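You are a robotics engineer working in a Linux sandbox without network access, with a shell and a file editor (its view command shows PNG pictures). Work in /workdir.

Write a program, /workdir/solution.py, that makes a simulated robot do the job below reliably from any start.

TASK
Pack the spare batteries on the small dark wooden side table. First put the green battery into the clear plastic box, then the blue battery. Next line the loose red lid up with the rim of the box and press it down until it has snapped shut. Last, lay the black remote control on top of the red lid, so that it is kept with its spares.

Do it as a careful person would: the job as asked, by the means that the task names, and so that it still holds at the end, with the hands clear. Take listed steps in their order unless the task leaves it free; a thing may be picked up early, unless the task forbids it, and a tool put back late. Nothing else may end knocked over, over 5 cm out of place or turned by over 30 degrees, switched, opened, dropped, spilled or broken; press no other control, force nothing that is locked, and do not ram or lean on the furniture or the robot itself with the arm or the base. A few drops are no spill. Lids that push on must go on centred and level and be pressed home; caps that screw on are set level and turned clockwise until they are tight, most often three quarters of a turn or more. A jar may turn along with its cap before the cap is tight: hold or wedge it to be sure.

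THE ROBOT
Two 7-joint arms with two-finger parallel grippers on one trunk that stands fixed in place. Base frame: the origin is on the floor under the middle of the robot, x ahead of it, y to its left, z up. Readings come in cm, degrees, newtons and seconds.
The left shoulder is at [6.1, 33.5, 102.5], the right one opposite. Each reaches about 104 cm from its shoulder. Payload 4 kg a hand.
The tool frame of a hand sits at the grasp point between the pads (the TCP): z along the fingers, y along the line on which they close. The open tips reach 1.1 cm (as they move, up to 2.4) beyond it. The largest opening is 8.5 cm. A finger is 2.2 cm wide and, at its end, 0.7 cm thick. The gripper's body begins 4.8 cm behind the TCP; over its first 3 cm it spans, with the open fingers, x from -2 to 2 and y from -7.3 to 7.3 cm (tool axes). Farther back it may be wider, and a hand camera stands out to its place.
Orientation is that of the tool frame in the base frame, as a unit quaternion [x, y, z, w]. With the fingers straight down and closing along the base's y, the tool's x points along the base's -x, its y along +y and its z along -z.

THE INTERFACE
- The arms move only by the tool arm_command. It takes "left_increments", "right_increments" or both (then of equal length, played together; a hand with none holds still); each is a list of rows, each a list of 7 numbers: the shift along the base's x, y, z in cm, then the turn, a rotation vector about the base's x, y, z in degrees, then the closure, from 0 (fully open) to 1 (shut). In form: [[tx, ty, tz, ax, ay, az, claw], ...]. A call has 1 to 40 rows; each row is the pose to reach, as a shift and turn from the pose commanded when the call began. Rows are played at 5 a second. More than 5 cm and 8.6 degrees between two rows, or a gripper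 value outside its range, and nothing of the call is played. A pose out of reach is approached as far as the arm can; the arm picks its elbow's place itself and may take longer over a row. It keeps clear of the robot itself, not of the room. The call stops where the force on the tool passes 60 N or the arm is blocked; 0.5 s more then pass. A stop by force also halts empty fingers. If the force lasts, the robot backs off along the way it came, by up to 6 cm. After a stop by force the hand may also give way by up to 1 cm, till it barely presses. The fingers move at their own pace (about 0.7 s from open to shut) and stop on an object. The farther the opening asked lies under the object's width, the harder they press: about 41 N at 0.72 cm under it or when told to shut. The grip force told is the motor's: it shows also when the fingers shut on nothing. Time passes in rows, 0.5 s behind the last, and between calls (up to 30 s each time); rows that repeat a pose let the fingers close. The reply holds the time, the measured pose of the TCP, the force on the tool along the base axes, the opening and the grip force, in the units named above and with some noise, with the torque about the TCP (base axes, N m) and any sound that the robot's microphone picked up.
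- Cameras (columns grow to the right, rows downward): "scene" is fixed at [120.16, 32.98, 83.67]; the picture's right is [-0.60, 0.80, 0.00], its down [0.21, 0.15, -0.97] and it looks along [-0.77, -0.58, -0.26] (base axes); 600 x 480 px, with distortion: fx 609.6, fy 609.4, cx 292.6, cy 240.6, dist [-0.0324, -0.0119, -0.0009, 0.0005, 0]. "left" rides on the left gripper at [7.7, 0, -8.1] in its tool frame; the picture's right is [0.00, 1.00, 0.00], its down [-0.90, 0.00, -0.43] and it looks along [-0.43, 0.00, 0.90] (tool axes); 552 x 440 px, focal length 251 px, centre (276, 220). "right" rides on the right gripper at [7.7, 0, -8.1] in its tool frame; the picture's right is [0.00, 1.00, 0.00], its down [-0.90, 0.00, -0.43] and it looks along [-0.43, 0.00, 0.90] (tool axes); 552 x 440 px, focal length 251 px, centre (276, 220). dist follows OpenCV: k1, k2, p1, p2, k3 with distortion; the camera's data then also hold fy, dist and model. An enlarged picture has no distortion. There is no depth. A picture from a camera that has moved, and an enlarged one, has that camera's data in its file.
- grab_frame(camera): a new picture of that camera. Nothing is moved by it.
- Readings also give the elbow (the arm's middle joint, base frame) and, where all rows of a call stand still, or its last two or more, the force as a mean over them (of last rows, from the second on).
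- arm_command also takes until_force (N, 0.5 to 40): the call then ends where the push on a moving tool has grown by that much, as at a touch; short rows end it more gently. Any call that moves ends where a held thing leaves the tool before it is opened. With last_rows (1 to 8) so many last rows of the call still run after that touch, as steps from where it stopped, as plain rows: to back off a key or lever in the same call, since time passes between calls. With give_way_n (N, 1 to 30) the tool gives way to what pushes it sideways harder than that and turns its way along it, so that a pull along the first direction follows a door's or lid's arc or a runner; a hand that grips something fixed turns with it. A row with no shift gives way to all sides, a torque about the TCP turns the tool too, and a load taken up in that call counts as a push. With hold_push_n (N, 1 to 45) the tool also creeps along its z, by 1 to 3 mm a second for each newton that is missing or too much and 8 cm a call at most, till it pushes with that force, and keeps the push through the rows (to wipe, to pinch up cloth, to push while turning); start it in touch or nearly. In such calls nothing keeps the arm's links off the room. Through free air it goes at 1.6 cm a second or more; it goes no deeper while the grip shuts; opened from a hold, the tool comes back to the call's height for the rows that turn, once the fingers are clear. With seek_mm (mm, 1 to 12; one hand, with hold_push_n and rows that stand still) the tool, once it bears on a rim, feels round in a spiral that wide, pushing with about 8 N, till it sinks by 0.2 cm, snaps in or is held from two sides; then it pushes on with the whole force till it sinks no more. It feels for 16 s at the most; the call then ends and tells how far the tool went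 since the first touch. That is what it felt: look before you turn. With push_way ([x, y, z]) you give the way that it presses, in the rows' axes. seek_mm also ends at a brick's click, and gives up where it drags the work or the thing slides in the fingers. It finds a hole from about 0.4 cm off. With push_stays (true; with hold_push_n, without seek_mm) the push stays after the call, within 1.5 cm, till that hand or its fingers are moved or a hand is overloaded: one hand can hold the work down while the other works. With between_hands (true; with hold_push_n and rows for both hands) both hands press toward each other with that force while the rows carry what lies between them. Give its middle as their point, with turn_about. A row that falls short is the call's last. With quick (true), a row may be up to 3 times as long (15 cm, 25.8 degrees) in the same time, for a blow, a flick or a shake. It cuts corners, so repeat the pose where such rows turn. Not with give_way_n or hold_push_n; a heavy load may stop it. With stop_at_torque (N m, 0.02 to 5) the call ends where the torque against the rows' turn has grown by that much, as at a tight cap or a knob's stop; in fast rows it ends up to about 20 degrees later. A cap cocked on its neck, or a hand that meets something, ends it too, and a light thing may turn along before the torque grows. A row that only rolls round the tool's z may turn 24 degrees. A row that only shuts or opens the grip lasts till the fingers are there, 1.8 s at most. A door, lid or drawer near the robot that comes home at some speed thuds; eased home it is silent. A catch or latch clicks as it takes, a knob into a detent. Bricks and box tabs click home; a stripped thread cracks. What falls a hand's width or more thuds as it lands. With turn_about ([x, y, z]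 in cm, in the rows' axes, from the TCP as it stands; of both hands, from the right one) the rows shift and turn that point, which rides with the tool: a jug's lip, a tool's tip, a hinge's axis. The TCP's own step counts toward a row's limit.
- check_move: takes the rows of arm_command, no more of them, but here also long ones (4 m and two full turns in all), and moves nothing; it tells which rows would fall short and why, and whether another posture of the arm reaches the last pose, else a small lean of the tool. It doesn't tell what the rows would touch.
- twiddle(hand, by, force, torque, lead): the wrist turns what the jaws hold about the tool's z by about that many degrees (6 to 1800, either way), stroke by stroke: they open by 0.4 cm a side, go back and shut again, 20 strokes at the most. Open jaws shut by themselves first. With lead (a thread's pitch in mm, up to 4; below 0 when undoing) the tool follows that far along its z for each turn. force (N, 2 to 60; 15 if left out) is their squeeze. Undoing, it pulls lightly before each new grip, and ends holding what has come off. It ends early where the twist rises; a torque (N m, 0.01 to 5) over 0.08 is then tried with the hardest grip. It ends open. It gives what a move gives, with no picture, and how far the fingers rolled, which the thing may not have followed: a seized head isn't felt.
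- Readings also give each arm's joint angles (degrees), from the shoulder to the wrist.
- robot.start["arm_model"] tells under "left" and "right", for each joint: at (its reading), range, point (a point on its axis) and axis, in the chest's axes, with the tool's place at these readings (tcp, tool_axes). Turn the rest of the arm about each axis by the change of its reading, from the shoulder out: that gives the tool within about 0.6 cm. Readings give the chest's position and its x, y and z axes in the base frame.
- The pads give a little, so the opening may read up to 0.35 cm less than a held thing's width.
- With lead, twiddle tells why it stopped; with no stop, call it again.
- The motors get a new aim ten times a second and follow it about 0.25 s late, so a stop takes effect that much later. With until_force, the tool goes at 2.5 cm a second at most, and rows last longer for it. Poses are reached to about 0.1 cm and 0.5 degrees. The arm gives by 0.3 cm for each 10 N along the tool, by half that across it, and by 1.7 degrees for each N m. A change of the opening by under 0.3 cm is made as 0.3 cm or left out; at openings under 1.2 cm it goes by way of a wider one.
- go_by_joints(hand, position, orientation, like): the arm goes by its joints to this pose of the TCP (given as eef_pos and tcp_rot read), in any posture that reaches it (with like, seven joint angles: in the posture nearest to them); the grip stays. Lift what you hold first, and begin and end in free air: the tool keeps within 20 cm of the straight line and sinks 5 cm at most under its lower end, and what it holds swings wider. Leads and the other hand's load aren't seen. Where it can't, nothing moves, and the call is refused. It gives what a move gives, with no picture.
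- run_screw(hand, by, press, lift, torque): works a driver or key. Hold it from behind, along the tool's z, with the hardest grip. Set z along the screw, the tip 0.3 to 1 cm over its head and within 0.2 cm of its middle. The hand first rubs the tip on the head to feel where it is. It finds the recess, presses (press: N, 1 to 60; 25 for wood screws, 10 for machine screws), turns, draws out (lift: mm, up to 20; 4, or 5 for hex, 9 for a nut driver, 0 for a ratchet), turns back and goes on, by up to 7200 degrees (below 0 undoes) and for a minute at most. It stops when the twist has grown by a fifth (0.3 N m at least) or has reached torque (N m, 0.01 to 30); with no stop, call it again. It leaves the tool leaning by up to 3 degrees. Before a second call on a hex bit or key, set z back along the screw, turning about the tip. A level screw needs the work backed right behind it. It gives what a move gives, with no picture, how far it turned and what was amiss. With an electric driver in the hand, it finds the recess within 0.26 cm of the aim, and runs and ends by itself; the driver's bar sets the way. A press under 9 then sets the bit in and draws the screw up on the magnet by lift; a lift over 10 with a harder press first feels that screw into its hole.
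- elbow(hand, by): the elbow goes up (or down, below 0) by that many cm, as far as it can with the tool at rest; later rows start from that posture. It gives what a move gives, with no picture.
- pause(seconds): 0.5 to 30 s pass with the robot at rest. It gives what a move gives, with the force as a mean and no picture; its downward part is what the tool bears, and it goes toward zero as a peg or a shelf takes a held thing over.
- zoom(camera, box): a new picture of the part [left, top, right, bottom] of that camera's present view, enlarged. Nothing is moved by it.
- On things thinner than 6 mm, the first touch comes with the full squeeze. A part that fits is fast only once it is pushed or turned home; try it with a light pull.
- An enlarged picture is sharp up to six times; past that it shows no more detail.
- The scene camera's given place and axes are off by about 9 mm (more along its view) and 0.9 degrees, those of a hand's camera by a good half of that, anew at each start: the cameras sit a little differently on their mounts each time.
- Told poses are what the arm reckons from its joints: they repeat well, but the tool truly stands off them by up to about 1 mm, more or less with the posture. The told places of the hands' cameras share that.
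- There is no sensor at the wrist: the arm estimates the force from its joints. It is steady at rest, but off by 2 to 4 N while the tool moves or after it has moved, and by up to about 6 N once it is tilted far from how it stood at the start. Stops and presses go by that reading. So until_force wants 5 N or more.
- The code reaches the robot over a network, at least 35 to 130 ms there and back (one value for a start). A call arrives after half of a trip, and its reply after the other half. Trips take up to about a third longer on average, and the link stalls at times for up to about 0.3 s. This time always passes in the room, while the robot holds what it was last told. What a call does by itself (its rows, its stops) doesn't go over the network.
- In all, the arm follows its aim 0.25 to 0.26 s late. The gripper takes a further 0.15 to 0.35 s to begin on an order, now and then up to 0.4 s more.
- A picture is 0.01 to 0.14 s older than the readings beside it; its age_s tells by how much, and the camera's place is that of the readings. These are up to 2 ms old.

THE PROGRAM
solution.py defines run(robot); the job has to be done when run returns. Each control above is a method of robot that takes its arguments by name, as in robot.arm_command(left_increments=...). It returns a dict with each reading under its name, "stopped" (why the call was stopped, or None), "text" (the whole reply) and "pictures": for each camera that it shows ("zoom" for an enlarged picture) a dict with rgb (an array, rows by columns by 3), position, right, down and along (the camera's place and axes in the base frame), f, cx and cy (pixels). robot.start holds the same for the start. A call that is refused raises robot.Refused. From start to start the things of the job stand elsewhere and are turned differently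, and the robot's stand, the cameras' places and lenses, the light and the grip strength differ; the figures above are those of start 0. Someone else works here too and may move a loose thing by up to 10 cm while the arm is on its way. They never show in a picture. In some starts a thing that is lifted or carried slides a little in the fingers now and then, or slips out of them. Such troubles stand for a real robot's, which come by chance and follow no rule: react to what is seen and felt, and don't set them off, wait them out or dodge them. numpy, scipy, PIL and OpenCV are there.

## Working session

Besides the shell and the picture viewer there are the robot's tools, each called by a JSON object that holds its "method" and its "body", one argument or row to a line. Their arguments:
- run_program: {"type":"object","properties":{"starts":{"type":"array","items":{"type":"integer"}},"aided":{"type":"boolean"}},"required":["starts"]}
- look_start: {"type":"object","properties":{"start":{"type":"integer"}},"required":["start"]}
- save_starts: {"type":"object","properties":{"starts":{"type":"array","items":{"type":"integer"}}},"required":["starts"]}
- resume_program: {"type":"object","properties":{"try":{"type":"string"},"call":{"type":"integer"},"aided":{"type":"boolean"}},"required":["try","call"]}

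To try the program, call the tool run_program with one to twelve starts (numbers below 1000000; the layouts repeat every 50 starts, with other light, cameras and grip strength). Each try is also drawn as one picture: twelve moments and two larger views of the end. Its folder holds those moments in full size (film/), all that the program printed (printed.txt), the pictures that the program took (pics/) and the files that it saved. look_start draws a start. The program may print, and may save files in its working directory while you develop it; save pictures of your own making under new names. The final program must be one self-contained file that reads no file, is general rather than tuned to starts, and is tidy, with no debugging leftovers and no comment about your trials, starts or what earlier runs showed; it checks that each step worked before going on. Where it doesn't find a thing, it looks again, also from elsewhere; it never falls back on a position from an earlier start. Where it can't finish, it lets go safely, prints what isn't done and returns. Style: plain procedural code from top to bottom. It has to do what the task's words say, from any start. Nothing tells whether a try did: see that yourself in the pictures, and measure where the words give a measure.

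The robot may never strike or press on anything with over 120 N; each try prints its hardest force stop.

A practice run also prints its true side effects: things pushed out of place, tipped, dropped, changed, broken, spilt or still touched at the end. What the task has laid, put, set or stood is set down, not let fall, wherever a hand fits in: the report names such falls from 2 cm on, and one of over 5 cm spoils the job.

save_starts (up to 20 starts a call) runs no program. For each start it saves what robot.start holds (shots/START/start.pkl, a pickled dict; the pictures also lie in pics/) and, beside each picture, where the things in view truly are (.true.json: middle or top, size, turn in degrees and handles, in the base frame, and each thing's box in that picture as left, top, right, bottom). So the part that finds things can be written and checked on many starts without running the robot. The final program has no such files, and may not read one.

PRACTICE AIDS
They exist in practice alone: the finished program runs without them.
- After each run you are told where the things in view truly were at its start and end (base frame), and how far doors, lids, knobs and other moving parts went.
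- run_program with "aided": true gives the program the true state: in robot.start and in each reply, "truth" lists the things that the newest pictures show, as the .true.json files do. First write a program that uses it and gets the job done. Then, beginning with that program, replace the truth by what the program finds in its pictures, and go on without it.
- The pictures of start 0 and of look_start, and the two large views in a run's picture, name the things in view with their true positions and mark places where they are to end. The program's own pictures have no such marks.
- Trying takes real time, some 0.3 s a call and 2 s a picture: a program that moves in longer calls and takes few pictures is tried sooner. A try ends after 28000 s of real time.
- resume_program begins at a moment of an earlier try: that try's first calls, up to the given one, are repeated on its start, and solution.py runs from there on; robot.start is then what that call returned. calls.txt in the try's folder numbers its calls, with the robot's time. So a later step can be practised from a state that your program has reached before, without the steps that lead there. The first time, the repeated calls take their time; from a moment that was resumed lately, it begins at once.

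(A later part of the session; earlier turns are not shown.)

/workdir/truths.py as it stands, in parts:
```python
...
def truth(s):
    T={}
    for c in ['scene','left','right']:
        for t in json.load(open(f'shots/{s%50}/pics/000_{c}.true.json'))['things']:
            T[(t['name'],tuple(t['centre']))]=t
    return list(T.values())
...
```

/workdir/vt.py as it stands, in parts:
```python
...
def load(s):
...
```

```bash
cd /workdir && cat src/f_steps.py; ls runs | tail -12; ls runs/033_start38 runs/033_start38/*
```

```text
# ---------------------------------------------------------------- looking

def snapshot(job):
    picture = job.robot.grab_frame(camera="right")["pictures"]["right"]
    return remount(make_view(picture, job.tcp, job.axes, job.width), job.mount)


def hide_held(job, view):
    length, width, height = SHAPES[job.held.name]["size"]
    ring = outline(length, width, SHAPES[job.held.name]["outline"][2], 0.7)[0]
    position, axes = held_pose(job)
    hide(view, position + np.vstack([ring, ring - min(height, 1.8) * UP]) @ axes.T)
    return view


def view_from(job, position, axes):
    if not job.held:
        job.opening = WIDEST
    travel(job, position, axes)
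    return hide_held(job, snapshot(job)) if holds(job) else snapshot(job)


def survey_poses(aim):
    """Poses from which the camera sees the table from all round."""
    for distance, angles in ((44, (180, 10, 0)), (37, (115, -8, -8)), (35, (180, 15, 0)), (37, (245, -3, 10)),
                             (30, (195, 3, -12))):
        axes = tool_axes(angles)
        yield aim - axes @ (distance * np.array([-0.233, 0.0, 0.972]) + CAMERA), axes


def survey(job, aim):
    return [view_from(job, *pose) for pose in survey_poses(aim) if posture(*pose) is not None]


def look_over(job, aim):
    """Two views of a place from above."""
    plans = (plan_view_pose(job, aim, 24, shift) for shift in (-6.5, 6.5))
    return [view_from(job, plan.position, plan.axes) for plan in plans if plan]


def recognise(job, views, name, middle, span):
    """Find a thing near a place: at the height given, on the table, or on top of something else."""
    best, lying = None, lying_top(job, name)
    for height in [middle[2]] + [h for h in lying + np.array([0, 2.5, 5, 7]) if abs(h - middle[2]) > 1]:
        thing = locate(views, name, np.r_[middle[:2], height], span, 0.5, 8.0 if name == "lid" else 0.05)
        if thing and (best is None or thing.match > best.match + 0.05):
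            best = thing
        if name == "box" or (best and best.match > 0.75):
            break
    return best


def find(job, name):
    """Look for a thing where it was last seen, then from all round, then farther afield."""
    last = job.things[name].position
    views = look_over(job, last)
    thing = recognise(job, views, name, last, 14) if views else None
    for shift in ((0, 0, 0), (4, 10, 0), (4, -10, 0)):
        if thing is None:
            views = survey(job, job.middle + shift)
            thing = recognise(job, views, name, np.r_[job.middle[:2], last[2]], 32)
    if thing is None:
        raise Unfinished(f"I can't find the {TITLES[name]}")
    job.things[name] = thing
    if name != "box" and not lid_is_over_box(job):
        box = locate(views, "box", job.things["box"].position, 12)
        if box and box.match > SURE:
            job.things["box"] = box
    return thing


def first_look(job):
    """Clear the left arm away, learn how the camera sits, and find the table and everything on it."""
    way = LEFT_HAND_PARKED - job.reply["left_eef_pos"]
    shifts = np.linspace(0, way, int(np.linalg.norm(way) / 4) + 2)[1:]
    note(job, job.robot.arm_command(left_increments=[[*shift.tolist(), 0, 0, 0, 0] for shift in shifts]))
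    position, axes = next(survey_poses(WORK_AREA))
    note(job, job.robot.go_by_joints(hand="right", position=position.tolist(), like=posture(position, axes).tolist(),
                                     orientation=Rotation.from_matrix(axes).as_quat().tolist()))
    views = survey(job, WORK_AREA)
    job.mount = calibrate(views)
    views = [remount(view, job.mount) for view in views]
    for shift in ((0, 0, 0), (4, 10, 0), (4, -10, 0)):
        if any(shift):
            views = survey(job, job.middle + shift)
        for rise_by in (0, -3, 3, -6, 6):
            if "lid" not in job.things and (lid := locate(views, "lid", WORK_AREA + (2.7 + rise_by) * UP, 32, 3, 8)):
                job.things["lid"], job.table = lid, lid.position[2] - SHAPES["lid"]["size"][2]
        for name in SHAPES:
            middle = np.r_[WORK_AREA[:2], lying_top(job, name)]
            if name not in job.things and (thing := locate(views, name, middle, 32, 1.0)):
                job.things[name] = thing
                if name == "box":
                    job.table = thing.position[2] - SHAPES["box"]["size"][2]
        if len(job.things) == len(SHAPES):
            for name in (*BATTERIES, "remote"):
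                job.things[name].position[2] = lying_top(job, name)
            job.middle = np.r_[np.mean([thing.position[:2] for thing in job.things.values()], axis=0), job.table]
            return
    raise Unfinished("I can't find the " + ", ".join(TITLES[name] for name in SHAPES if name not in job.things))


def approach(job, name, planner):
    """Bring the hand to where a plan begins, and fit the plan to where a thing is seen from there.

    Gives None if what the hand carried was lost on the way.
    """
    loaded = job.held is not None
    for _ in range(TRIES):
        plan, before = planner(job), job.things[name]
        if plan is None:
            raise Unfinished(f"the {TITLES[name]} is out of reach")
        if not loaded:
            job.opening = plan.opening
        travel(job, plan.hover + plan.aside, plan.axes)
        if loaded and not holds(job):
            return None
        view = hide_held(job, snapshot(job)) if loaded else snapshot(job)
        seen = locate([view], name, before.position, 12, tilt_play=3.0 if name == "lid" else 0.05, expected=before.axes)
        if seen is None:
            find(job, name)
            if loaded and not holds(job):
                return None
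            continue
        swing = swing_between(before, seen)
        job.things[name] = SimpleNamespace(name=name, position=seen.position, axes=turn(swing) @ before.axes)
        shift = (seen.position - before.position) * [1, 1, 0]
        if np.linalg.norm(shift) < 1.2 and abs(swing) < 8:
            carry = lambda point: before.position + shift + turn(swing) @ (point - before.position)
            plan.position, plan.hover, plan.axes = carry(plan.position), carry(plan.hover), turn(swing) @ plan.axes
            return plan
    raise Unfinished(f"I can't get a steady sight of the {TITLES[name]}")


# ---------------------------------------------------------------- taking and setting down

def descend(job, plan, above, beyond):
    """From the hover, feel the way down to a plan's pose and on to a touch. True if that came where expected."""
    move(job, plan.hover, plan.axes, step=2.0)
    if not move(job, plan.position + above * UP, plan.axes, step=0.5, until_force=7):
        lower(job, above + beyond)
    return job.tcp[2] < plan.position[2] + above - 0.15


def correct_heights(job, table):
    """Given the table's height as felt, take the camera's error along its view out of all that it sees.

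    A touch that comes higher than an earlier one was on something that lies on the table.
    """
    error = table + SHAPES["box"]["size"][2] - job.things["box"].position[2]
    if abs(error) < 1.0 and table < job.felt + 0.15:
        job.table, job.felt, job.mount = table, table, job.mount - [0, 0, error, 0, 0, 0]
        for thing in job.things.values():
            thing.position = thing.position + error * UP


def take(job, name):
    """Pick up a battery or the remote. True if it is in the hand."""
    plan = approach(job, name, lambda job: plan_grip(job, name))
    if descend(job, plan, 0.7, 1.2):
        felt = job.tcp[2] - tip_drop(job.axes, job.width)
        move(job, job.tcp + plan.gap * UP)
        set_fingers(job, plan.held.width - 0.8)
        if abs(job.width - plan.held.width) < 0.4:
            job.held, job.by_ends = plan.held, plan.held.width > 3
            correct_heights(job, felt)
        else:
            set_fingers(job, plan.opening)
    move(job, job.tcp + plan.hover - plan.position, step=1.0)
    return holds(job)


def put(job, onto, planner):
    """Set the held thing down in the box or on the lid, unless it is lost on the way."""
    for _ in range(TRIES):
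        plan = approach(job, onto, planner)
        if plan is None:
            return
        play = plan.opening - job.held.width
        if descend(job, plan, 2.0 if onto == "box" else 1.6, 1.2) or not holds(job):
            return let_go(job, play)
        rise(job)
    raise Unfinished(f"something keeps the {TITLES[job.held.name]} from going down")


def lies_in_box(job, name):
    box = job.things["box"]
    x, y, z = (job.things[name].position - box.position) @ box.axes
    return abs(x) < 7.3 and abs(y) < 3.7 and z < -2.0


def pack_battery(job, name):
    for _ in range(TRIES):
        if take(job, name):
            put(job, "box", plan_into_box)
        find(job, name)
        if lies_in_box(job, name):
            return
    raise Unfinished(f"the {TITLES[name]} doesn't stay in the fingers")


# ---------------------------------------------------------------- the lid

def flatten(lid):
    """Take small tilts of the lid, along it and across it, for level."""
    yaw, *tilts = Rotation.from_matrix(lid.axes).as_euler("ZYX", degrees=True)
    lid.axes = turn(yaw, *(tilt if abs(tilt) > 2 else 0.0 for tilt in tilts))


def pinch_lid(job):
    """Take the lid by its raised border, at the middle of an end. Gives the plan if it is in the hand."""
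    flatten(job.things["lid"])
    plan = approach(job, "lid", plan_pinch)
    if descend(job, plan, 0.7, 0.35):
        move(job, job.tcp - 0.2 * UP)
        set_fingers(job, 0.8)
        if 1.05 < job.width < 1.5:
            job.held = plan.held
        else:
            set_fingers(job, plan.opening)
    rise(job)
    return plan if holds(job) else None


def facing(box, lengthwise):
    return turned_round(box, 0 if box.axes[:, 0] @ lengthwise > 0 else 180)


def sight_rim(job, box):
    """With the lid beside the rim, see in one view how it lies in the hand and where the box is. None if it isn't."""
    view, (position, axes) = snapshot(job), held_pose(job)
    sagged = (axes @ turn(0, sag) for sag in (0, 3.5, 7, -3.5))
    fits = [fit([view], "lid", position + (axes - guess) @ PINCH, guess, 0.15, 3.0, PINCH) for guess in sagged]
    lid = max(fits, key=lambda one: one.match)
    if lid.match > 0.55:
        job.held.position, job.held.axes = (lid.position - job.tcp) @ job.axes, job.axes.T @ lid.axes
    seen = fit([hide_held(job, view)], "box", box.position, box.axes, 0.05, 0.05)
    if seen.match < 0.55 or abs(swing_between(box, seen)) > 7:
        return None
    seen.position[2], seen.axes = box.position[2], turn(yaw_of(seen.axes))
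    return seen if seen.match > SURE else box


def put_lid_back(job):
    plan = plan_lid_back(job)
    if plan is None:
        raise Unfinished("I can't lay the lid back on the table")
    travel(job, plan.hover, plan.axes)
    if holds(job):
        descend(job, plan, 1.0, 0.0)
    let_go(job, 1.4)


def seat_lid(job, lengthwise):
    """Line the held lid up with the rim and lay it on. If the box has gone, put the lid back and look for the box."""
    box = facing(job.things["box"], lengthwise)
    travel(job, *seating_path(box, job.held)[0])
    if not holds(job):
        return
    box = sight_rim(job, box)
    if box is None:
        put_lid_back(job)
        find(job, "box")
        return
    job.things["box"] = box
    _, over, hooked, against, level = seating_path(box, job.held)
    move(job, over[0] + 1.2 * UP, over[1], step=1.0)
    settle(job, *over)
    for pose, options in ((hooked, dict(step=0.25, until_force=5)), (against, dict(step=0.2)),
                          (level, dict(step=0.15, turn_step=1.0, until_force=5))):
        if holds(job):
            move(job, *pose, **options)
    let_go(job, 0.6)


def lid_is_seated(job):
    lid = job.things["lid"]
    return (lid_is_over_box(job) and not lid_is_tilted(lid)
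            and abs(lid.position[2] - lying_top(job, "box") - LID_SEATED) < 0.45)


def lid_is_caught(job):
    """Whether the lid is nearly on, with one side or end still resting on top of the rim."""
    lid, box = job.things["lid"], job.things["box"]
    return (lid_is_tilted(lid) and tilt_of(lid.axes) < 10 and np.linalg.norm((lid.position - box.position)[:2]) < 1.5
            and abs(swing_between(box, lid)) < 6)


def nudge_lid(job):
    """Push the low side of a caught lid inward, so that its high side drops over the rim."""
    lid = job.things["lid"]
    slope = lid.axes[2, :2] * SHAPES["lid"]["size"][:2]
    axis = int(np.argmax(abs(slope)))
    inward = unit(np.sign(slope[axis]) * lid.axes[:, axis] * [1, 1, 0])
    spot = lid.position - inward * (SHAPES["lid"]["size"][axis] / 2 + 1.3)
    spot[2] = lying_top(job, "box") - 0.6
    plan = plan_fingertips(job, spot, obstacles(job, but=["lid", "box"]), np.degrees(np.arctan2(inward[1], inward[0])))
    if plan is None:
        return
    job.opening = 0.0
    travel(job, plan.hover + UP, plan.axes)
    if not move(job, plan.position, plan.axes, step=0.5, until_force=6):
        move(job, plan.position + 1.3 * inward, plan.axes, step=0.15)
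        move(job, plan.position + 0.5 * UP, plan.axes)
    rise(job)


def heard_snap(job):
    sounds = [line for line in job.reply["text"].split("\n") if line.startswith("heard")]
    return any("snap" in line or "click" in line for line in sounds)


def press_lid(job, along):
    """Press the seated lid home. It is shut if it snapped without springing back, or if it has stayed lower."""
    plan = approach(job, "lid", lambda job: plan_press(job, along))
    shut = False
    if descend(job, plan, 0.7, 0.6):
        loose = job.tcp[2]
        # Under the load the arm bends away from its shoulder; the rows make up for that.
        x, y = (1.4 * unit((job.tcp - SHOULDER)[:2])).tolist()
        rows = [[-x * min(1, i / 6), -y * min(1, i / 6), 0, 0, 0, 0, 1] for i in range(1, 16)]
        note(job, job.robot.arm_command(right_increments=rows, hold_push_n=45, push_way=[0, 0, -1]))
        snapped = heard_snap(job)
        if not job.reply["stopped"]:
            rows = [[x * i / 10, y * i / 10, 0.4 * i, 0, 0, 0, 1] for i in range(1, 11)]
            note(job, job.robot.arm_command(right_increments=rows))
            snapped = snapped and not heard_snap(job)
        move(job, np.r_[job.tcp[:2], loose + 0.6], step=1.0)
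        snapped = snapped and not heard_snap(job)
        lower(job, 1.2)
        shut = loose - job.tcp[2] > (0.02 if snapped else 0.08)
    rise(job)
    return shut


def shut_box(job):
    """Lay the lid on the rim and press it home, going after each move by how the lid is seen to lie."""
    job.lid_place, spots, nudged = find(job, "lid"), cycle((0.0, 0.0, -4.5, 4.5)), False
    job.things["lid"] = turned_round(job.lid_place, 0)
    for _ in range(2 * TRIES):
        if lid_is_seated(job):
            if press_lid(job, next(spots)):
                job.things["box"].position[:2] = job.things["lid"].position[:2]
                return
        elif lid_is_caught(job) and not nudged:
            nudge_lid(job)
            nudged = True
        elif plan := pinch_lid(job):
            nudged = False
            if plan.to_box:
                seat_lid(job, plan.lengthwise)
            else:
                put_lid_back(job)
        find(job, "lid")
    raise Unfinished("the lid doesn't " + ("snap shut" if lid_is_seated(job) else "go onto the rim"))


# ---------------------------------------------------------------- the job

def lay_remote(job):
    for _ in range(TRIES):
        if take(job, "remote"):
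            put(job, "lid", plan_onto_lid)
        remote, lid = find(job, "remote"), job.things["lid"]
        x, y, z = (remote.position - lid.position) @ lid.axes
        if abs(x) < 2.5 and abs(y) < 1.8 and abs(z - 1.6) < 0.9:
            return
    raise Unfinished("the remote doesn't stay on the lid")


def leave_safely(job):
    """Set down what the hand still holds, on whatever is under it, and raise the hand."""
    if holds(job):
        lower(job, job.tcp[2] - job.table, step=0.5)
    let_go(job, 1.0)


def run(robot):
    job = SimpleNamespace(robot=robot, things={}, held=None, by_ends=False, opening=WIDEST, mount=np.zeros(6),
                          table=WORK_AREA[2], felt=np.inf, middle=WORK_AREA)
    note(job, robot.start)
    steps = [("find the things", first_look),
             ("put the green battery into the box", lambda job: pack_battery(job, "green")),
             ("put the blue battery into the box", lambda job: pack_battery(job, "blue")),
             ("put the lid on the box and press it shut", shut_box),
             ("lay the remote on the lid", lay_remote)]
    for done, (_, step) in enumerate(steps):
        try:
            step(job)
        except (Unfinished, robot.Refused) as reason:
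            print(f"Stopped: {reason}. Not done: {'; '.join(title for title, _ in steps[done:])}.")
            leave_safely(job)
            return
    print("Done: both batteries are in the shut box and the remote lies on its lid.")
032_start112
032_start125
033_start30
033_start31
033_start32
033_start33
033_start34
033_start35
033_start36
033_start37
033_start38
033_start39
runs/033_start38/calls.txt
runs/033_start38/film.png
runs/033_start38/printed.txt
runs/033_start38/solution.py

runs/033_start38:
calls.txt
film
film.png
pics
printed.txt
solution.py

runs/033_start38/film:
00_0s.png
01_0s.png
02_11s.png
03_11s.png
04_11s.png
05_18s.png
06_18s.png
07_24s.png
08_24s.png
09_24s.png
10_26s.png
11_26s.png

runs/033_start38/pics:
000_left.json
000_left.png
000_right.json
000_right.png
000_scene.json
000_scene.png
005_right.json
005_right.png
007_right.json
007_right.png
010_right.json
010_right.png
012_right.json
012_right.png
015_right.json
015_right.png
```

View /workdir/runs/033_start38/film.png

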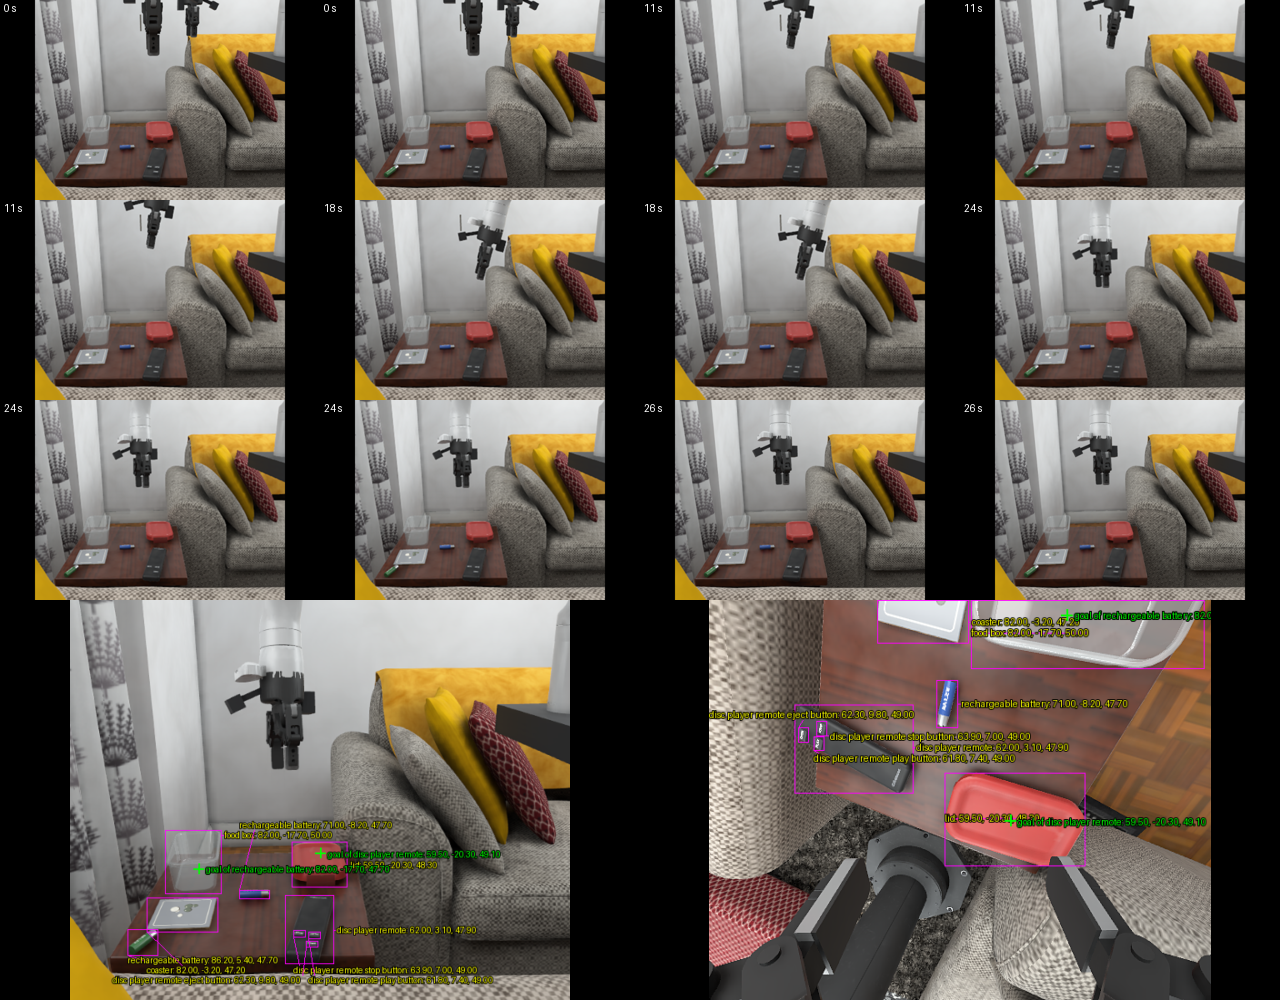

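```bash
cd /workdir && cat runs/033_start38/printed.txt; cut -c1-170 runs/033_start36/calls.txt | head -140; cat truths.py
```

```text
Stopped: the green battery is out of reach. Not done: put the green battery into the box; put the blue battery into the box; put the lid on the box and press it shut; lay the remote on the lid.
1 2.2 s arm_command
2 8.8 s go_by_joints
3 10.0 s arm_command
4 10.1 s grab_frame
5 12.9 s arm_command
6 13.0 s grab_frame
7 15.8 s arm_command
8 15.9 s grab_frame
9 18.7 s arm_command
10 18.8 s grab_frame
11 21.2 s arm_command
12 21.3 s grab_frame
13 27.0 s arm_command
14 27.1 s grab_frame
15 28.0 s arm_command
16 30.5 s arm_command
17 33.4 s arm_command
18 34.1 s arm_command
19 35.8 s arm_command
20 37.6 s arm_command
21 42.8 s arm_command
22 42.9 s grab_frame
23 44.0 s arm_command
24 47.4 s arm_command
25 51.5 s arm_command
26 52.9 s arm_command
27 54.7 s arm_command
28 56.3 s arm_command
29 56.4 s grab_frame
30 58.2 s arm_command
31 58.3 s grab_frame
32 61.3 s arm_command
33 61.4 s grab_frame
34 62.2 s arm_command
35 65.0 s arm_command
36 67.8 s arm_command
37 68.5 s arm_command
38 69.9 s arm_command
39 71.7 s arm_command
40 76.0 s arm_command
41 76.1 s grab_frame
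42 77.0 s arm_command
43 80.4 s arm_command
44 84.5 s arm_command
45 85.7 s arm_command
46 87.5 s arm_command
47 89.0 s arm_command
48 89.1 s grab_frame
49 90.9 s arm_command
50 91.0 s grab_frame
51 93.6 s arm_command
52 93.7 s grab_frame
53 95.5 s arm_command
54 95.6 s grab_frame
55 98.4 s arm_command
56 98.5 s grab_frame
57 99.5 s arm_command
58 101.8 s arm_command
59 104.2 s arm_command
60 104.9 s arm_command
61 106.3 s arm_command
62 108.4 s arm_command
63 110.8 s arm_command
64 110.9 s grab_frame
65 112.7 s arm_command
66 112.8 s grab_frame
67 115.7 s arm_command
68 115.8 s grab_frame
69 116.7 s arm_command
70 119.1 s arm_command
71 121.3 s arm_command
72 122.1 s arm_command
73 123.5 s arm_command
74 125.2 s arm_command
75 127.9 s arm_command
76 128.0 s grab_frame
77 129.8 s arm_command
78 129.9 s grab_frame
79 133.4 s arm_command
80 133.5 s grab_frame
81 134.5 s arm_command
82 137.0 s arm_command
83 139.1 s arm_command
84 139.9 s arm_command
85 141.3 s arm_command
86 143.1 s arm_command
87 146.8 s arm_command
88 146.9 s grab_frame
89 148.2 s arm_command
90 149.2 s arm_command
91 151.0 s arm_command
92 152.6 s arm_command
93 154.6 s arm_command
94 156.0 s arm_command
95 157.0 s arm_command
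96 158.8 s arm_command
97 158.9 s grab_frame
98 160.7 s arm_command
99 160.8 s grab_frame
100 163.0 s arm_command
101 163.1 s grab_frame
102 164.0 s arm_command
103 165.6 s arm_command
104 167.8 s arm_command
105 171.3 s arm_command
106 173.9 s arm_command
107 174.7 s arm_command
108 177.4 s arm_command
109 178.7 s arm_command
110 181.9 s arm_command
111 182.0 s grab_frame
112 182.9 s arm_command
113 185.5 s arm_command
114 188.6 s arm_command
115 189.5 s arm_command
116 190.7 s arm_command
117 192.5 s arm_command
118 197.1 s arm_command
119 197.2 s grab_frame
120 198.7 s arm_command
121 199.9 s arm_command
122 202.6 s arm_command
123 203.8 s arm_command
124 204.9 s arm_command
125 207.1 s arm_command
126 207.2 s grab_frame
127 209.0 s arm_command
128 209.1 s grab_frame
import json,pickle,numpy as np
def truth(s):
    T={}
    for c in ['scene','left','right']:
        for t in json.load(open(f'shots/{s%50}/pics/000_{c}.true.json'))['things']:
            T[(t['name'],tuple(t['centre']))]=t
    return list(T.values())
if __name__=='__main__':
  for s in range(30):
    T=truth(s); o=[]
    for n in ('food box','rechargeable battery','disc player remote','lid'):
        for t in T:
            if t['name']==n:
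                c=np.array(t['centre'][:2])-[6,-33]; az=np.degrees(np.arctan2(c[1],c[0]))
                y=t['yaw']+(90 if n[0] in 'r' else 0)+(90 if n[0]=='d' else 0)*0
                o.append('%s %.1f rel%3d'%(n[:3],np.hypot(*c),abs((y-az+90)%180-90)))
    b=[t for t in T if t['name']=='food box']
    print(s,b and b[0]['centre'][:2],b and b[0]['yaw'],' | '.join(o))
```

{"method": "save_starts", "body": {
  "starts": [30,31,32,33,34,35,36,37,38,39]
}}

```text
shots/30: start.pkl, pics/000_scene.true.json, pics/000_right.true.json, pics/000_left.true.json
shots/31: start.pkl, pics/000_scene.true.json, pics/000_right.true.json, pics/000_left.true.json
shots/32: start.pkl, pics/000_scene.true.json, pics/000_right.true.json, pics/000_left.true.json
shots/33: start.pkl, pics/000_scene.true.json, pics/000_right.true.json, pics/000_left.true.json
shots/34: start.pkl, pics/000_scene.true.json, pics/000_right.true.json, pics/000_left.true.json
shots/35: start.pkl, pics/000_scene.true.json, pics/000_right.true.json, pics/000_left.true.json
shots/36: start.pkl, pics/000_scene.true.json, pics/000_right.true.json, pics/000_left.true.json
shots/37: start.pkl, pics/000_scene.true.json, pics/000_right.true.json, pics/000_left.true.json
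shots/38: start.pkl, pics/000_scene.true.json, pics/000_right.true.json, pics/000_left.true.json
shots/39: start.pkl, pics/000_scene.true.json, pics/000_right.true.json, pics/000_left.true.json
```

```bash
cd /workdir && sed -i 's/for s in range(30)/for s in range(40)/' truths.py && python truths.py && cat src/b_geom.py && cat > q.py <<'E'
from truths import truth
import numpy as np
for n in ('food box','rechargeable battery','disc player remote','lid','coaster'):
    P=np.array([t['centre'][:2] for s in range(40) for t in truth(s) if t['name']==n])
    d=np.linalg.norm(P-[6,-33],axis=1)
    print(n,len(P),P.min(0),P.max(0),np.sort(d)[-8:].round(1))
print([ (t['name'],t['centre'],t.get('size')) for t in truth(38)])
E
python q.py
```

```text
0 [78.6, -19.6] 82.0 foo 73.8 rel 71 | rec 75.4 rel 68 | rec 64.9 rel 63 | dis 62.6 rel 32 | lid 55.4 rel 71
1 [69.9, -26.2] 37.0 foo 64.3 rel 30 | rec 69.0 rel 23 | rec 59.2 rel 21 | dis 54.6 rel 59 | lid 44.6 rel 77
2 [66.7, -20.0] 104.0 foo 62.1 rel 88 | rec 67.9 rel 59 | rec 61.4 rel 26 | dis 57.7 rel 54 | lid 46.1 rel 70
3 [79.0, -19.8] -148.0 foo 74.2 rel 21 | rec 81.2 rel 62 | rec 71.9 rel 57 | dis 70.7 rel 59 | lid 60.1 rel 72
4 [70.4, -15.5] -101.0 foo 66.7 rel 63 | rec 71.4 rel  3 | rec 58.8 rel 61 | dis 59.2 rel 42 | lid 50.0 rel 68
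5 [82.0, -21.9] 75.0 foo 76.8 rel 66 | rec 81.5 rel 30 | rec 67.9 rel 75 | dis 60.5 rel 38 | lid 55.2 rel 75
6 [68.7, -26.3] -174.0 foo 63.1 rel  0 | rec 70.6 rel 63 | rec 64.4 rel 22 | dis 60.0 rel 58 | lid 49.6 rel 74
7 [69.0, -19.5] -90.0 foo 64.4 rel 77 | rec 63.7 rel 28 | rec 58.1 rel 12 | dis 64.4 rel 54 | lid 50.3 rel 74
8 [69.5, -25.5] -108.0 foo 63.9 rel 65 | rec 65.1 rel 64 | rec 59.1 rel 21 | dis 56.4 rel 65 | lid 44.5 rel 77
9 [72.2, -22.7] -15.0 foo 67.0 rel 23 | rec 72.8 rel 20 | rec 64.7 rel 10 | dis 58.1 rel  9 | lid 50.6 rel 73
10 [71.0, -27.0] -164.0 foo 65.3 rel 10 | rec 71.4 rel 76 | rec 61.3 rel 15 | dis 58.9 rel  5 | lid 49.1 rel 80
11 [65.7, -21.3] -62.0 foo 60.8 rel 73 | rec 76.6 rel 80 | rec 59.3 rel 51 | dis 55.7 rel 46 | lid 45.0 rel 74
12 [69.7, -21.8] 26.0 foo 64.7 rel 16 | rec 67.6 rel 59 | rec 56.6 rel 12 | dis 59.5 rel 31 | lid 45.9 rel 71
13 [77.0, -22.4] -139.0 foo 71.8 rel 32 | rec 75.2 rel 64 | rec 69.2 rel 21 | dis 62.8 rel 70 | lid 54.6 rel 76
14 [74.5, -20.7] 116.0 foo 69.6 rel 74 | rec 74.7 rel 58 | rec 61.7 rel  8 | dis 64.6 rel 53 | lid 52.6 rel 67
15 [72.0, -17.5] 85.0 foo 67.8 rel 71 | rec 76.6 rel 61 | rec 70.3 rel 25 | dis 66.2 rel 57 | lid 55.1 rel 70
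16 [68.7, -16.8] -143.0 foo 64.8 rel 22 | rec 70.4 rel 58 | rec 60.6 rel 79 | dis 60.3 rel 53 | lid 48.4 rel 68
17 [74.8, -22.9] 3.0 foo 69.5 rel  5 | rec 73.0 rel 84 | rec 63.6 rel 39 | dis 59.0 rel 88 | lid 50.1 rel 75
18 [81.9, -20.7] 109.0 foo 76.9 rel 80 | rec 81.5 rel 62 | rec 75.5 rel 31 | dis 65.6 rel 73 | lid 60.3 rel 72
19 [68.4, -26.8] 81.0 foo 62.7 rel 75 | rec 69.6 rel 65 | rec 60.9 rel 43 | dis 60.7 rel 84 | lid 49.4 rel 79
20 [80.4, -18.3] 109.0 foo 75.8 rel 82 | rec 81.2 rel 62 | rec 75.1 rel 23 | dis 70.7 rel 59 | lid 60.1 rel 72
21 [74.4, -18.8] 24.0 foo 69.9 rel 12 | rec 72.6 rel 63 | rec 61.1 rel 58 | dis 62.0 rel 60 | lid 51.9 rel 75
22 [75.5, -21.3] 70.0 foo 70.5 rel 60 | rec 70.6 rel 64 | rec 64.5 rel 21 | dis 58.6 rel 44 | lid 49.9 rel 76
23 [77.4, -23.9] 71.0 foo 72.0 rel 63 | rec 70.0 rel 20 | rec 56.8 rel 71 | dis 59.6 rel 43 | lid 49.4 rel 78
24 [79.0, -21.4] -99.0 foo 73.9 rel 71 | rec 71.8 rel 45 | rec 57.6 rel 17 | dis 60.4 rel 53 | lid 48.5 rel 68
25 [71.7, -10.6] 156.0 foo 69.4 rel 42 | rec 72.4 rel 59 | rec 58.2 rel 65 | dis 62.2 rel 54 | lid 50.5 rel 69
26 [64.7, -11.3] 169.0 foo 62.6 rel 31 | rec 66.4 rel 56 | rec 59.7 rel 30 | dis 56.5 rel 50 | lid 44.0 rel 65
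27 [69.0, -19.2] -90.0 foo 64.5 rel 77 | rec 77.6 rel 48 | rec 63.5 rel 72 | dis 58.1 rel 52 | lid 50.4 rel 74
28 [68.8, -21.3] -67.0 foo 63.9 rel 77 | rec 79.0 rel 40 | rec 60.5 rel 16 | dis 56.1 rel 54 | lid 45.5 rel 72
29 [78.9, -19.3] 61.0 foo 74.2 rel 50 | rec 80.0 rel 62 | rec 67.8 rel 36 | dis 65.4 rel 43 | lid 58.7 rel 72
30 [76.9, -23.4] -3.0 foo 71.5 rel 10 | rec 79.1 rel 70 | rec 67.9 rel 16 | dis 61.0 rel 58 | lid 54.0 rel 82
31 [67.2, -21.6] -141.0 foo 62.3 rel 28 | rec 70.6 rel 55 | rec 62.8 rel 32 | dis 60.8 rel 50 | lid 48.1 rel 64
32 [76.8, -19.5] 146.0 foo 72.1 rel 44 | rec 80.0 rel  1 | rec 59.5 rel 28 | dis 60.5 rel 30 | lid 50.0 rel 75
33 [73.8, -18.8] -112.0 foo 69.3 rel 56 | rec 77.5 rel 61 | rec 71.2 rel 24 | dis 62.8 rel 15 | lid 56.1 rel 71
34 [67.9, -20.4] -93.0 foo 63.2 rel 75 | rec 72.5 rel 61 | rec 63.8 rel 37 | dis 59.2 rel 31 | lid 51.0 rel 71
35 [72.3, -27.9] -14.0 foo 66.5 rel 18 | rec 69.7 rel 65 | rec 61.7 rel  9 | dis 60.5 rel 82 | lid 49.5 rel 78
36 [76.1, -21.6] -91.0 foo 71.0 rel 79 | rec 76.8 rel 26 | rec 72.6 rel 39 | dis 59.1 rel 68 | lid 55.0 rel 70
37 [78.9, -17.5] 93.0 foo 74.5 rel 80 | rec 75.7 rel 60 | rec 63.2 rel 46 | dis 65.3 rel 56 | lid 54.1 rel 70
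38 [82.0, -17.7] 94.0 foo 77.5 rel 82 | rec 88.9 rel 39 | rec 69.6 rel 20 | dis 66.6 rel 44 | lid 55.0 rel 76
39 [73.7, -17.2] 76.0 foo 69.5 rel 62 | rec 75.2 rel 60 | rec 64.8 rel 76 | dis 64.9 rel 56 | lid 53.6 rel 70


# ---------------------------------------------------------------- geometry

def turn(yaw, pitch=0.0, roll=0.0):
    return Rotation.from_euler("ZYX", [yaw, pitch, roll], degrees=True).as_matrix()


def tool_axes(angles):
    """The tool frame for (yaw, pitch, roll); all zero is fingers down, camera toward the robot."""
    return turn(*angles) * [-1, 1, -1]


def yaw_of(axes):
    return np.degrees(np.arctan2(axes[1, 0], axes[0, 0]))


def swing_between(first, second):
    """By how much one thing is turned against another, when both look the same either way round."""
    return (yaw_of(second.axes) - yaw_of(first.axes) + 90) % 180 - 90


def tilt_of(axes):
    return np.degrees(np.arccos(min(1.0, axes[2, 2])))


def unit(v):
    return v / np.linalg.norm(v, axis=-1, keepdims=True)


def outline(length, width, radius, gap):
    """Points, about `gap` apart, and outward normals of a rounded rectangle."""
    a, b = length / 2 - radius, width / 2 - radius
    spread = lambda span: (np.arange(n := max(1, round(span / gap))) + 0.5) / n
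    quarter = [(a, b * t, 0) for t in spread(b)] + [(a * t, b, 90) for t in spread(a)]
    quarter += [(a, b, 90 * t) for t in spread(radius * np.pi / 2)]
    x, y, angle = np.array(quarter).T
    normals = np.c_[np.cos(np.radians(angle)), np.sin(np.radians(angle)), 0 * x]
    points = np.c_[x, y, 0 * x] + radius * normals
    mirrors = [(1, 1, 1), (-1, 1, 1), (-1, -1, 1), (1, -1, 1)]
    return np.vstack([points * m for m in mirrors]), np.vstack([normals * m for m in mirrors])


def tip_length(opening):
    """How far the finger tips reach beyond the TCP."""
    return np.sqrt(5.715 ** 2 - (opening / 2 - 0.49) ** 2) - 3.29


def finger_blocks(opening):
    """Both fingers with their links, as (x, y, z) ranges in the tool frame."""
    h, e = opening / 2, tip_length(opening)
    half = [((-1.1, 1.1), (h, h + 0.7), (e - 3.75, e)),
            ((-0.75, 0.75), (h, h + 1.4), (e - 4.2, e - 0.6)),
            ((-1.9, 1.9), (h - 0.3, h + 3.0), (e - 5.7, e - 4.1)),
            ((-1.9, 1.9), (h, (h + 10.0) / 2), (-6.0, e - 5.7)),
            ((-2.0, 2.0), (0.0, 7.0), (-9.0, -6.0)),
            ((-2.0, 2.0), (0.0, 4.2), (-6.0, -4.8))]
    return half + [(x, (-y[1], -y[0]), z) for x, y, z in half]
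food box 40 [ 64.7 -27.9] [ 82.  -10.6] [73.9 74.2 74.2 74.5 75.8 76.8 76.9 77.5]
rechargeable battery 80 [ 55.7 -30.9] [86.2  7.6] [79.1 80.  80.  81.2 81.2 81.5 81.5 88.9]
disc player remote 40 [48.8 -5.2] [66.8  5.6] [64.9 65.3 65.4 65.6 66.2 66.6 70.7 70.7]
lid 40 [ 46.1 -25.6] [ 63.6 -12.4] [55.1 55.2 55.4 56.1 58.7 60.1 60.1 60.3]
coaster 29 [68.6 -8.1] [84.4  4.6] [78.3 78.6 80.2 82.3 82.4 82.7 83.3 85.9]
[('rechargeable battery', [86.2, 5.4, 47.7], [1.4, 5.0, 1.4]), ('food box', [82.0, -17.7, 50.0], [16.2, 9.0, 6.1]), ('rechargeable battery', [71.0, -8.2, 47.7], [1.4, 5.0, 1.4]), ('disc player remote', [62.0, 3.1, 47.9], [4.8, 17.0, 1.8]), ('lid', [59.5, -20.3, 48.3], [17.0, 9.8, 1.7]), ('disc player remote eject button', [62.3, 9.8, 49.0], None), ('disc player remote play button', [61.8, 7.4, 49.0], None), ('disc player remote stop button', [63.9, 7.0, 49.0], None), ('grey cushion', [27.1, -48.0, 52.3], None)]
```

```bash
cd /workdir && cat src/c_vision.py | sed -n 1,140p; cat dev_tail.py; python - <<'E'
import pickle,numpy as np
np.set_printoptions(suppress=True,precision=2,linewidth=200)
s=pickle.load(open('shots/38/start.pkl','rb'))
for h in ('left','right'):
    m=s['arm_model'][h]
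    print(h, m if not isinstance(m,dict) else {k:v for k,v in m.items()})
E
```

```text
# ---------------------------------------------------------------- vision

def project(view, points):
    """Pixel columns and rows of points in the base frame."""
    local = (points - view.origin) @ view.axes
    return view.centre + view.f * local[..., :2] / np.maximum(local[..., 2:], 0.1)


def sample(view, picture, points):
    """The values of one of a view's pictures at a 2D array of points; zero outside."""
    return cv2.remap(picture, project(view, points).astype(np.float32), None, cv2.INTER_LINEAR)


def hide(view, corners):
    """Mark what lies behind a convex body as not seen."""
    hull = cv2.convexHull(np.clip(project(view, corners), -9000, 9000).astype(np.int32))
    cv2.fillConvexPoly(view.seen, hull, 0.0)
    cv2.polylines(view.seen, [hull], True, 0.0, 9)


def make_view(picture, tcp, axes, opening):
    """A picture with its camera, a mask of what the fingers leave free, and a channel for each thing."""
    camera = Rotation.from_matrix(np.array([picture["right"], picture["down"], picture["along"]]).T)
    rgb = cv2.GaussianBlur(picture["rgb"].astype(np.float32), (0, 0), 0.6)
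    view = SimpleNamespace(origin=np.array(picture["position"], float), axes=camera.as_matrix(), f=picture["f"],
                           centre=np.array([picture["cx"], picture["cy"]]) - 0.5, rgb=picture["rgb"],
                           seen=np.ones(rgb.shape[:2], np.float32))
    for block in finger_blocks(opening):
        hide(view, tcp + np.array(list(product(*block))) @ axes.T)
    r, g, b = cv2.split(rgb)
    level = rgb.max(axis=2)
    view.channel = {
        "green": np.clip((g - np.maximum(r, b)) / (level + 30) / 0.25, -0.2, 1),
        "blue": np.clip((b - np.maximum(r, g)) / (level + 30) / 0.3, 0, 1),
        "lid": np.clip((r - g - np.maximum(g - b, 0) - 35) / 75, -0.2, 1),
        "remote": -0.45 * np.log(r + 20) - 2.5 * np.maximum(r - g, -15) / (level + 20),
        "box": np.log(rgb.min(axis=2) + 20),
    }
    return view


def remount(view, mount):
    """Correct a view's camera by a shift and a turn, both in its own axes."""
    view.origin = view.origin + view.axes @ mount[:3]
    view.axes = view.axes @ Rotation.from_rotvec(mount[3:], degrees=True).as_matrix()
    return view


def calibrate(views):
    """How the camera really sits on the hand, from features of the room that are shared between views."""
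    found = []
    for view in views:
        grey = cv2.createCLAHE(2.0, (6, 6)).apply(cv2.cvtColor(view.rgb, cv2.COLOR_RGB2GRAY))
        sift = cv2.SIFT_create(3000, contrastThreshold=0.02, enable_precise_upscale=True)
        keys, marks = sift.detectAndCompute(grey, view.seen.astype(np.uint8))
        rays = np.c_[(np.array([key.pt for key in keys]) - view.centre) / view.f, np.ones(len(keys))]
        found.append((rays, np.sqrt(marks / marks.sum(axis=1, keepdims=True))))
    pairs = []
    for i, j in combinations(range(len(views)), 2):
        unlike = 1 - found[i][1] @ found[j][1].T
        best, two = unlike.argmin(axis=1), np.partition(unlike, 1, axis=1)
        good = (unlike.argmin(axis=0)[best] == np.arange(len(best))) & (two[:, 0] < 0.64 * two[:, 1])
        pairs.append(np.c_[np.tile([i, j], (good.sum(), 1)), found[i][0][good], found[j][0][best[good]]])
    pairs = np.vstack(pairs)
    first, second = pairs[:, :2].astype(int).T
    all_axes, all_origins = np.array([v.axes for v in views]), np.array([v.origin for v in views])

    def meet(mount):
        axes = all_axes @ Rotation.from_rotvec(mount[3:], degrees=True).as_matrix()
        origins = all_origins + all_axes @ mount[:3]
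        u = np.einsum("nij,nj->ni", axes[first], pairs[:, 2:5])
        v = np.einsum("nij,nj->ni", axes[second], pairs[:, 5:8])
        base, across = origins[second] - origins[first], np.cross(u, v)
        s, t = ((np.cross(base, w) * across).sum(axis=1) / (across ** 2).sum(axis=1) for w in (v, u))
        miss = (base * unit(across)).sum(axis=1) / np.hypot(s, t) * views[0].f
        return miss, (np.minimum(s, t) > 12) & (s < 200)

    mount = np.zeros(6)
    for gate in (12.0, 4.0, 1.2):
        miss, ahead = meet(mount)
        good = ahead & (abs(miss) < gate)
        mount = least_squares(lambda m: np.r_[meet(m)[0][good], 0.6 * m], mount, loss="soft_l1", f_scale=gate / 4).x
    return mount


def plan_view(views, name, middle, span, cell):
    """A thing's channel on a level square of cells round `middle`, averaged over the views that see it."""
    steps = np.arange(-span, span, cell)
    points = middle + np.stack(np.meshgrid(steps, steps, [0.0]), axis=-1)[:, :, 0]
    total, count = 0.0, 0.0
    for view in views:
        value, seen = sample(view, view.channel[name], points), sample(view, view.seen, points)
        if name in ("box", "remote"):
            around = cv2.GaussianBlur(value, (0, 0), (0.6 if name == "box" else 1.2) / cell)
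            value, seen = np.clip((value - around) / 0.1, -1, 1), cv2.erode(seen, np.ones((5, 5)))
        total, count = total + value * seen, count + seen
    return points, total / np.maximum(count, (len(views) + 1) / 2)


def search(views, name, middle, span, cell=0.25):
    """The few places and yaws within `span` of `middle`, and level with it, that fit a thing's outline best."""
    length, width, radius = SHAPES[name]["outline"]
    sunk = np.mean(SHAPES[name]["depths"]) * UP
    points, values = plan_view(views, name, middle - sunk, span + length / 2 + 2, cell)
    steps = np.arange(-(n := int((np.hypot(length, width) / 2 + 1.5) / cell)), n + 1) * cell
    grid = np.stack(np.meshgrid(steps, steps), axis=-1)
    yaws, scores = range(0, 180, 4 if length > 6 else 10), []
    for yaw in yaws:
        beyond = abs(grid @ turn(yaw)[:2, :2]) - [length / 2 - radius, width / 2 - radius]
        outside = np.linalg.norm(np.maximum(beyond, 0), axis=2) + np.minimum(beyond.max(axis=2), 0) - radius
        weight = np.where(beyond[..., 0] > beyond[..., 1], 2.0, 1.0)
        band = lambda low, high: (part := weight * (low < outside) * (outside < high)) / part.sum()
        pattern = band(-0.22, 0.22) if name == "box" else band(-1.2, 0.0) - band(0.3, 1.2)
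        scores.append(cv2.filter2D(values, -1, pattern.astype(np.float32)))
    score = np.max(scores, axis=0) * (np.linalg.norm(points + sunk - middle, axis=2) < span)
    peaks = np.argwhere((score == cv2.dilate(score, np.ones((7, 7)))) & (score > max(0.2, 0.75 * score.max())))
    peaks = sorted(map(tuple, peaks), key=lambda peak: -score[peak])[:4]
    return [(points[peak] + sunk, yaws[np.argmax([s[peak] for s in scores])]) for peak in peaks]


def edges(view, name, position, axes, reach):
    """Look across a thing's outline for its edge (for the box: the bright line of its rim).

    Gives the outline's points in the thing's frame, for each the plane through the camera and the edge
    found, and how clear that edge is.
    """
    shape = SHAPES[name]
    points, normals = outline(*shape["outline"], 0.3)
    if name == "lid":
        clear_of_tabs = abs(points[:, 1]) > 2.7
        points, normals = points[clear_of_tabs], normals[clear_of_tabs]
    facing = (((view.origin - position) @ axes - points) * normals).sum(axis=1) > 0
    points = points - np.outer(np.take(shape["depths"], facing), UP)
    spots, outward = position + points @ axes.T, normals @ axes.T
    along = np.cross(axes[:, 2], outward)
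    steps = np.arange(-reach - 0.6, reach + 0.61, 0.04)
    lines = spots[:, None] + steps[:, None] * outward[:, None]
    profile = np.mean([sample(view, view.channel[name], lines + d * along[:, None]) for d in (-0.1, 0, 0.1)], axis=0)


# ================= development only
import pickle as _pickle, time as _time, traceback as _tb
np.set_printoptions(suppress=True, precision=2, linewidth=250)
_D = SimpleNamespace(truth={}, depth=0, job=None, views=[], t=0.0)
def _log(*a):
    with open('log.txt', 'a') as f: print('%6.1f' % _D.t, ' ' * _D.depth + ' '.join(' '.join(str(x) for x in a).split(' ' if a[0].startswith('Trace') else None)), file=f)
def _truth(T):
    bs = [t for t in T if t['name'] == 'rechargeable battery']
    for t in T:
        c = np.array(t['centre'], float)
        if t['name'] == 'food box': _D.truth['box'] = (c + [0, 0, 3.1], t['yaw'], t['tilt'])
        if t['name'] == 'lid': _D.truth['lid'] = (c + [0, 0, .85], t['yaw'], t['tilt'])
        if t['name'] == 'disc player remote': _D.truth['remote'] = (c + [0, 0, .9], t['yaw'] + 90, t['tilt'])
    _D.truth['bats'] = [(np.array(t['centre']) + [0, 0, .7], t['yaw'] + 90, t['tilt']) for t in bs]
def _err(th):
    if th is None: return 'None'
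    o = '%s %s yaw %.1f tilt %.1f m %.2f' % (th.name, th.position, yaw_of(th.axes), tilt_of(th.axes), getattr(th, 'match', -1))
    t = _D.truth.get(th.name) if th.name not in BATTERIES else min(_D.truth.get('bats', []), key=lambda b: np.linalg.norm(b[0] - th.position), default=None)
    if t: o += ' ERR %s %.1f (tilt %s)' % (th.position - t[0], (yaw_of(th.axes) - t[1] + 90) % 180 - 90, t[2])
    return o
class _Robot:
    def __init__(s, r): s.r = r; s.start = r.start; s.Refused = r.Refused
    def __getattr__(s, n):
        def call(**k):
            r = getattr(s.r, n)(**k)
            if r.get('truth'): _truth(r['truth'])
            if 'right_eef_pos' in r:
                _D.t = r['time']
                ex = [l[:110] for l in r['text'].split('\n') if not l.strip().startswith(('left_', 'right_', 'chest', 'time')) and 'joints allow' not in l]
                a = Rotation.from_matrix(Rotation.from_quat(r['right_tcp_rot']).as_matrix() * [-1, 1, -1]).as_euler('ZYX', degrees=True).round(1)
                ex = ['TOUCH' if 'changed by as much' in e else e[:110] for e in ex]
                _log('.', len(k.get('right_increments', [])), np.array(r['right_eef_pos']), a, 'F', np.array(r['right_contact_force']).round().astype(int), 'w', r['right_width'], 'j', np.array(r['right_joint angles']).round().astype(int)[2:], *ex)
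            elif 'pictures' in r and _D.job:
                j = _D.job; _D.views.append(dict(t=_D.t, pic=r['pictures']['right'], tcp=j.tcp, axes=j.axes, width=j.width, mount=j.mount, truth=dict(_D.truth), held=_pickle.loads(_pickle.dumps(j.held)), things=_pickle.loads(_pickle.dumps(j.things))))
            return r
        return call
def _wrap(n, show=None, enter=True):
    f = globals()[n]
    def g(*a, **k):
        if enter: _log('>', n, *[x for x in a if isinstance(x, str)])
        _D.depth += 1; t = _time.process_time()
        try: r = f(*a, **k)
        finally: _D.depth -= 1
        if show: _log('<', n, show(r), '(%.1fs)' % (_time.process_time() - t))
        return r
    globals()[n] = g
def _plan(p):
    if p is None: return 'None'
    return 'cost %.2f %s %s open %.1f' % (p.cost, p.position, Rotation.from_matrix(p.axes * [-1, 1, -1]).as_euler('ZYX', degrees=True).round(0), p.opening)
for _n in ('find', 'take', 'put', 'survey', 'pinch_lid', 'seat_lid', 'nudge_lid', 'press_lid', 'put_lid_back', 'lay_remote', 'pack_battery', 'shut_box', 'leave_safely'): _wrap(_n)
for _n in ('plan_grip', 'plan_into_box', 'plan_onto_lid', 'plan_pinch'): _wrap(_n, _plan, False)
_wrap('fit_held', _err, False) if 'fit_held' in globals() else None
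_wrap('locate', _err, False); _wrap('calibrate', str, False)
_note = note
def note(job, reply):
    _D.job = job; return _note(job, reply)
_run = run
def run(robot):
    if robot.start.get('truth'): _truth(robot.start['truth'])
    try: _run(_Robot(robot))
    except Exception: _log(_tb.format_exc()); print('CRASH')
    _log('end', _D.truth)
    _pickle.dump(_D.views, open('views.pkl', 'wb'))
left {'at': [-5.43, 55.86, -41.65, 70.48, 36.79, 66.64, 142.4], 'range': [[-175.0, 175.0], [-126.0, 126.0], [-175.0, 175.0], [2.0, 145.0], [-175.0, 175.0], [-117.0, 117.0], [-175.0, 175.0]], 'point': [[6.0, 33.0, -12.84], [5.95, 33.54, 0.0], [23.22, 35.82, 11.81], [40.37, 36.97, 23.96], [55.35, 24.8, 16.07], [63.05, 18.86, 11.89], [63.06, 18.83, -4.86]], 'axis': [[0.0, 0.0, -1.0], [-0.0947, 0.9955, 0.0], [0.824, 0.0783, 0.5612], [0.3005, 0.7792, -0.55], [0.7281, -0.5599, -0.3954], [0.6096, 0.7927, 0.0001], [0.0011, -0.0007, -1.0]], 'slides': [False, False, False, False, False, False, False], 'tcp': [63.08, 18.82, -19.06], 'tool_axes': [[-1.0, -0.0006, -0.0011], [-0.0006, 1.0, -0.0007], [0.0011, -0.0007, -1.0]]}
right {'at': [-24.55, 39.14, -46.58, 109.94, 38.29, 47.73, 137.3], 'range': [[-175.0, 175.0], [-126.0, 126.0], [-175.0, 175.0], [2.0, 145.0], [-175.0, 175.0], [-117.0, 117.0], [-175.0, 175.0]], 'point': [[6.0, -33.0, -12.84], [5.78, -33.49, 0.0], [17.59, -39.59, 16.32], [29.52, -44.56, 32.93], [40.71, -33.54, 19.2], [46.46, -28.21, 12.08], [46.46, -28.19, -4.66]], 'axis': [[0.0, 0.0, 1.0], [0.4155, 0.9096, 0.0], [-0.5741, 0.2623, -0.7756], [-0.2268, 0.8593, 0.4585], [-0.5437, -0.5023, 0.6724], [-0.6787, 0.7344, -0.0003], [-0.0004, 0.0, 1.0]], 'slides': [False, False, False, False, False, False, False], 'tcp': [46.46, -28.19, -18.87], 'tool_axes': [[-1.0, -0.0008, -0.0004], [-0.0008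, 1.0, 0.0], [0.0004, 0.0, -1.0]]}
```

```bash
cd /workdir && cat > q.py <<'E'
import cv2,numpy as np
fs=['000_left','000_scene','005_right','007_right','010_right','012_right']
ims=[cv2.resize(cv2.imread(f'runs/033_start38/pics/{f}.png'),(552,440)) for f in fs]
cv2.imwrite('pics/b.png',np.vstack([np.hstack(ims[:3]),np.hstack(ims[3:])]))
E
python q.py
```

```text
(no output)
```

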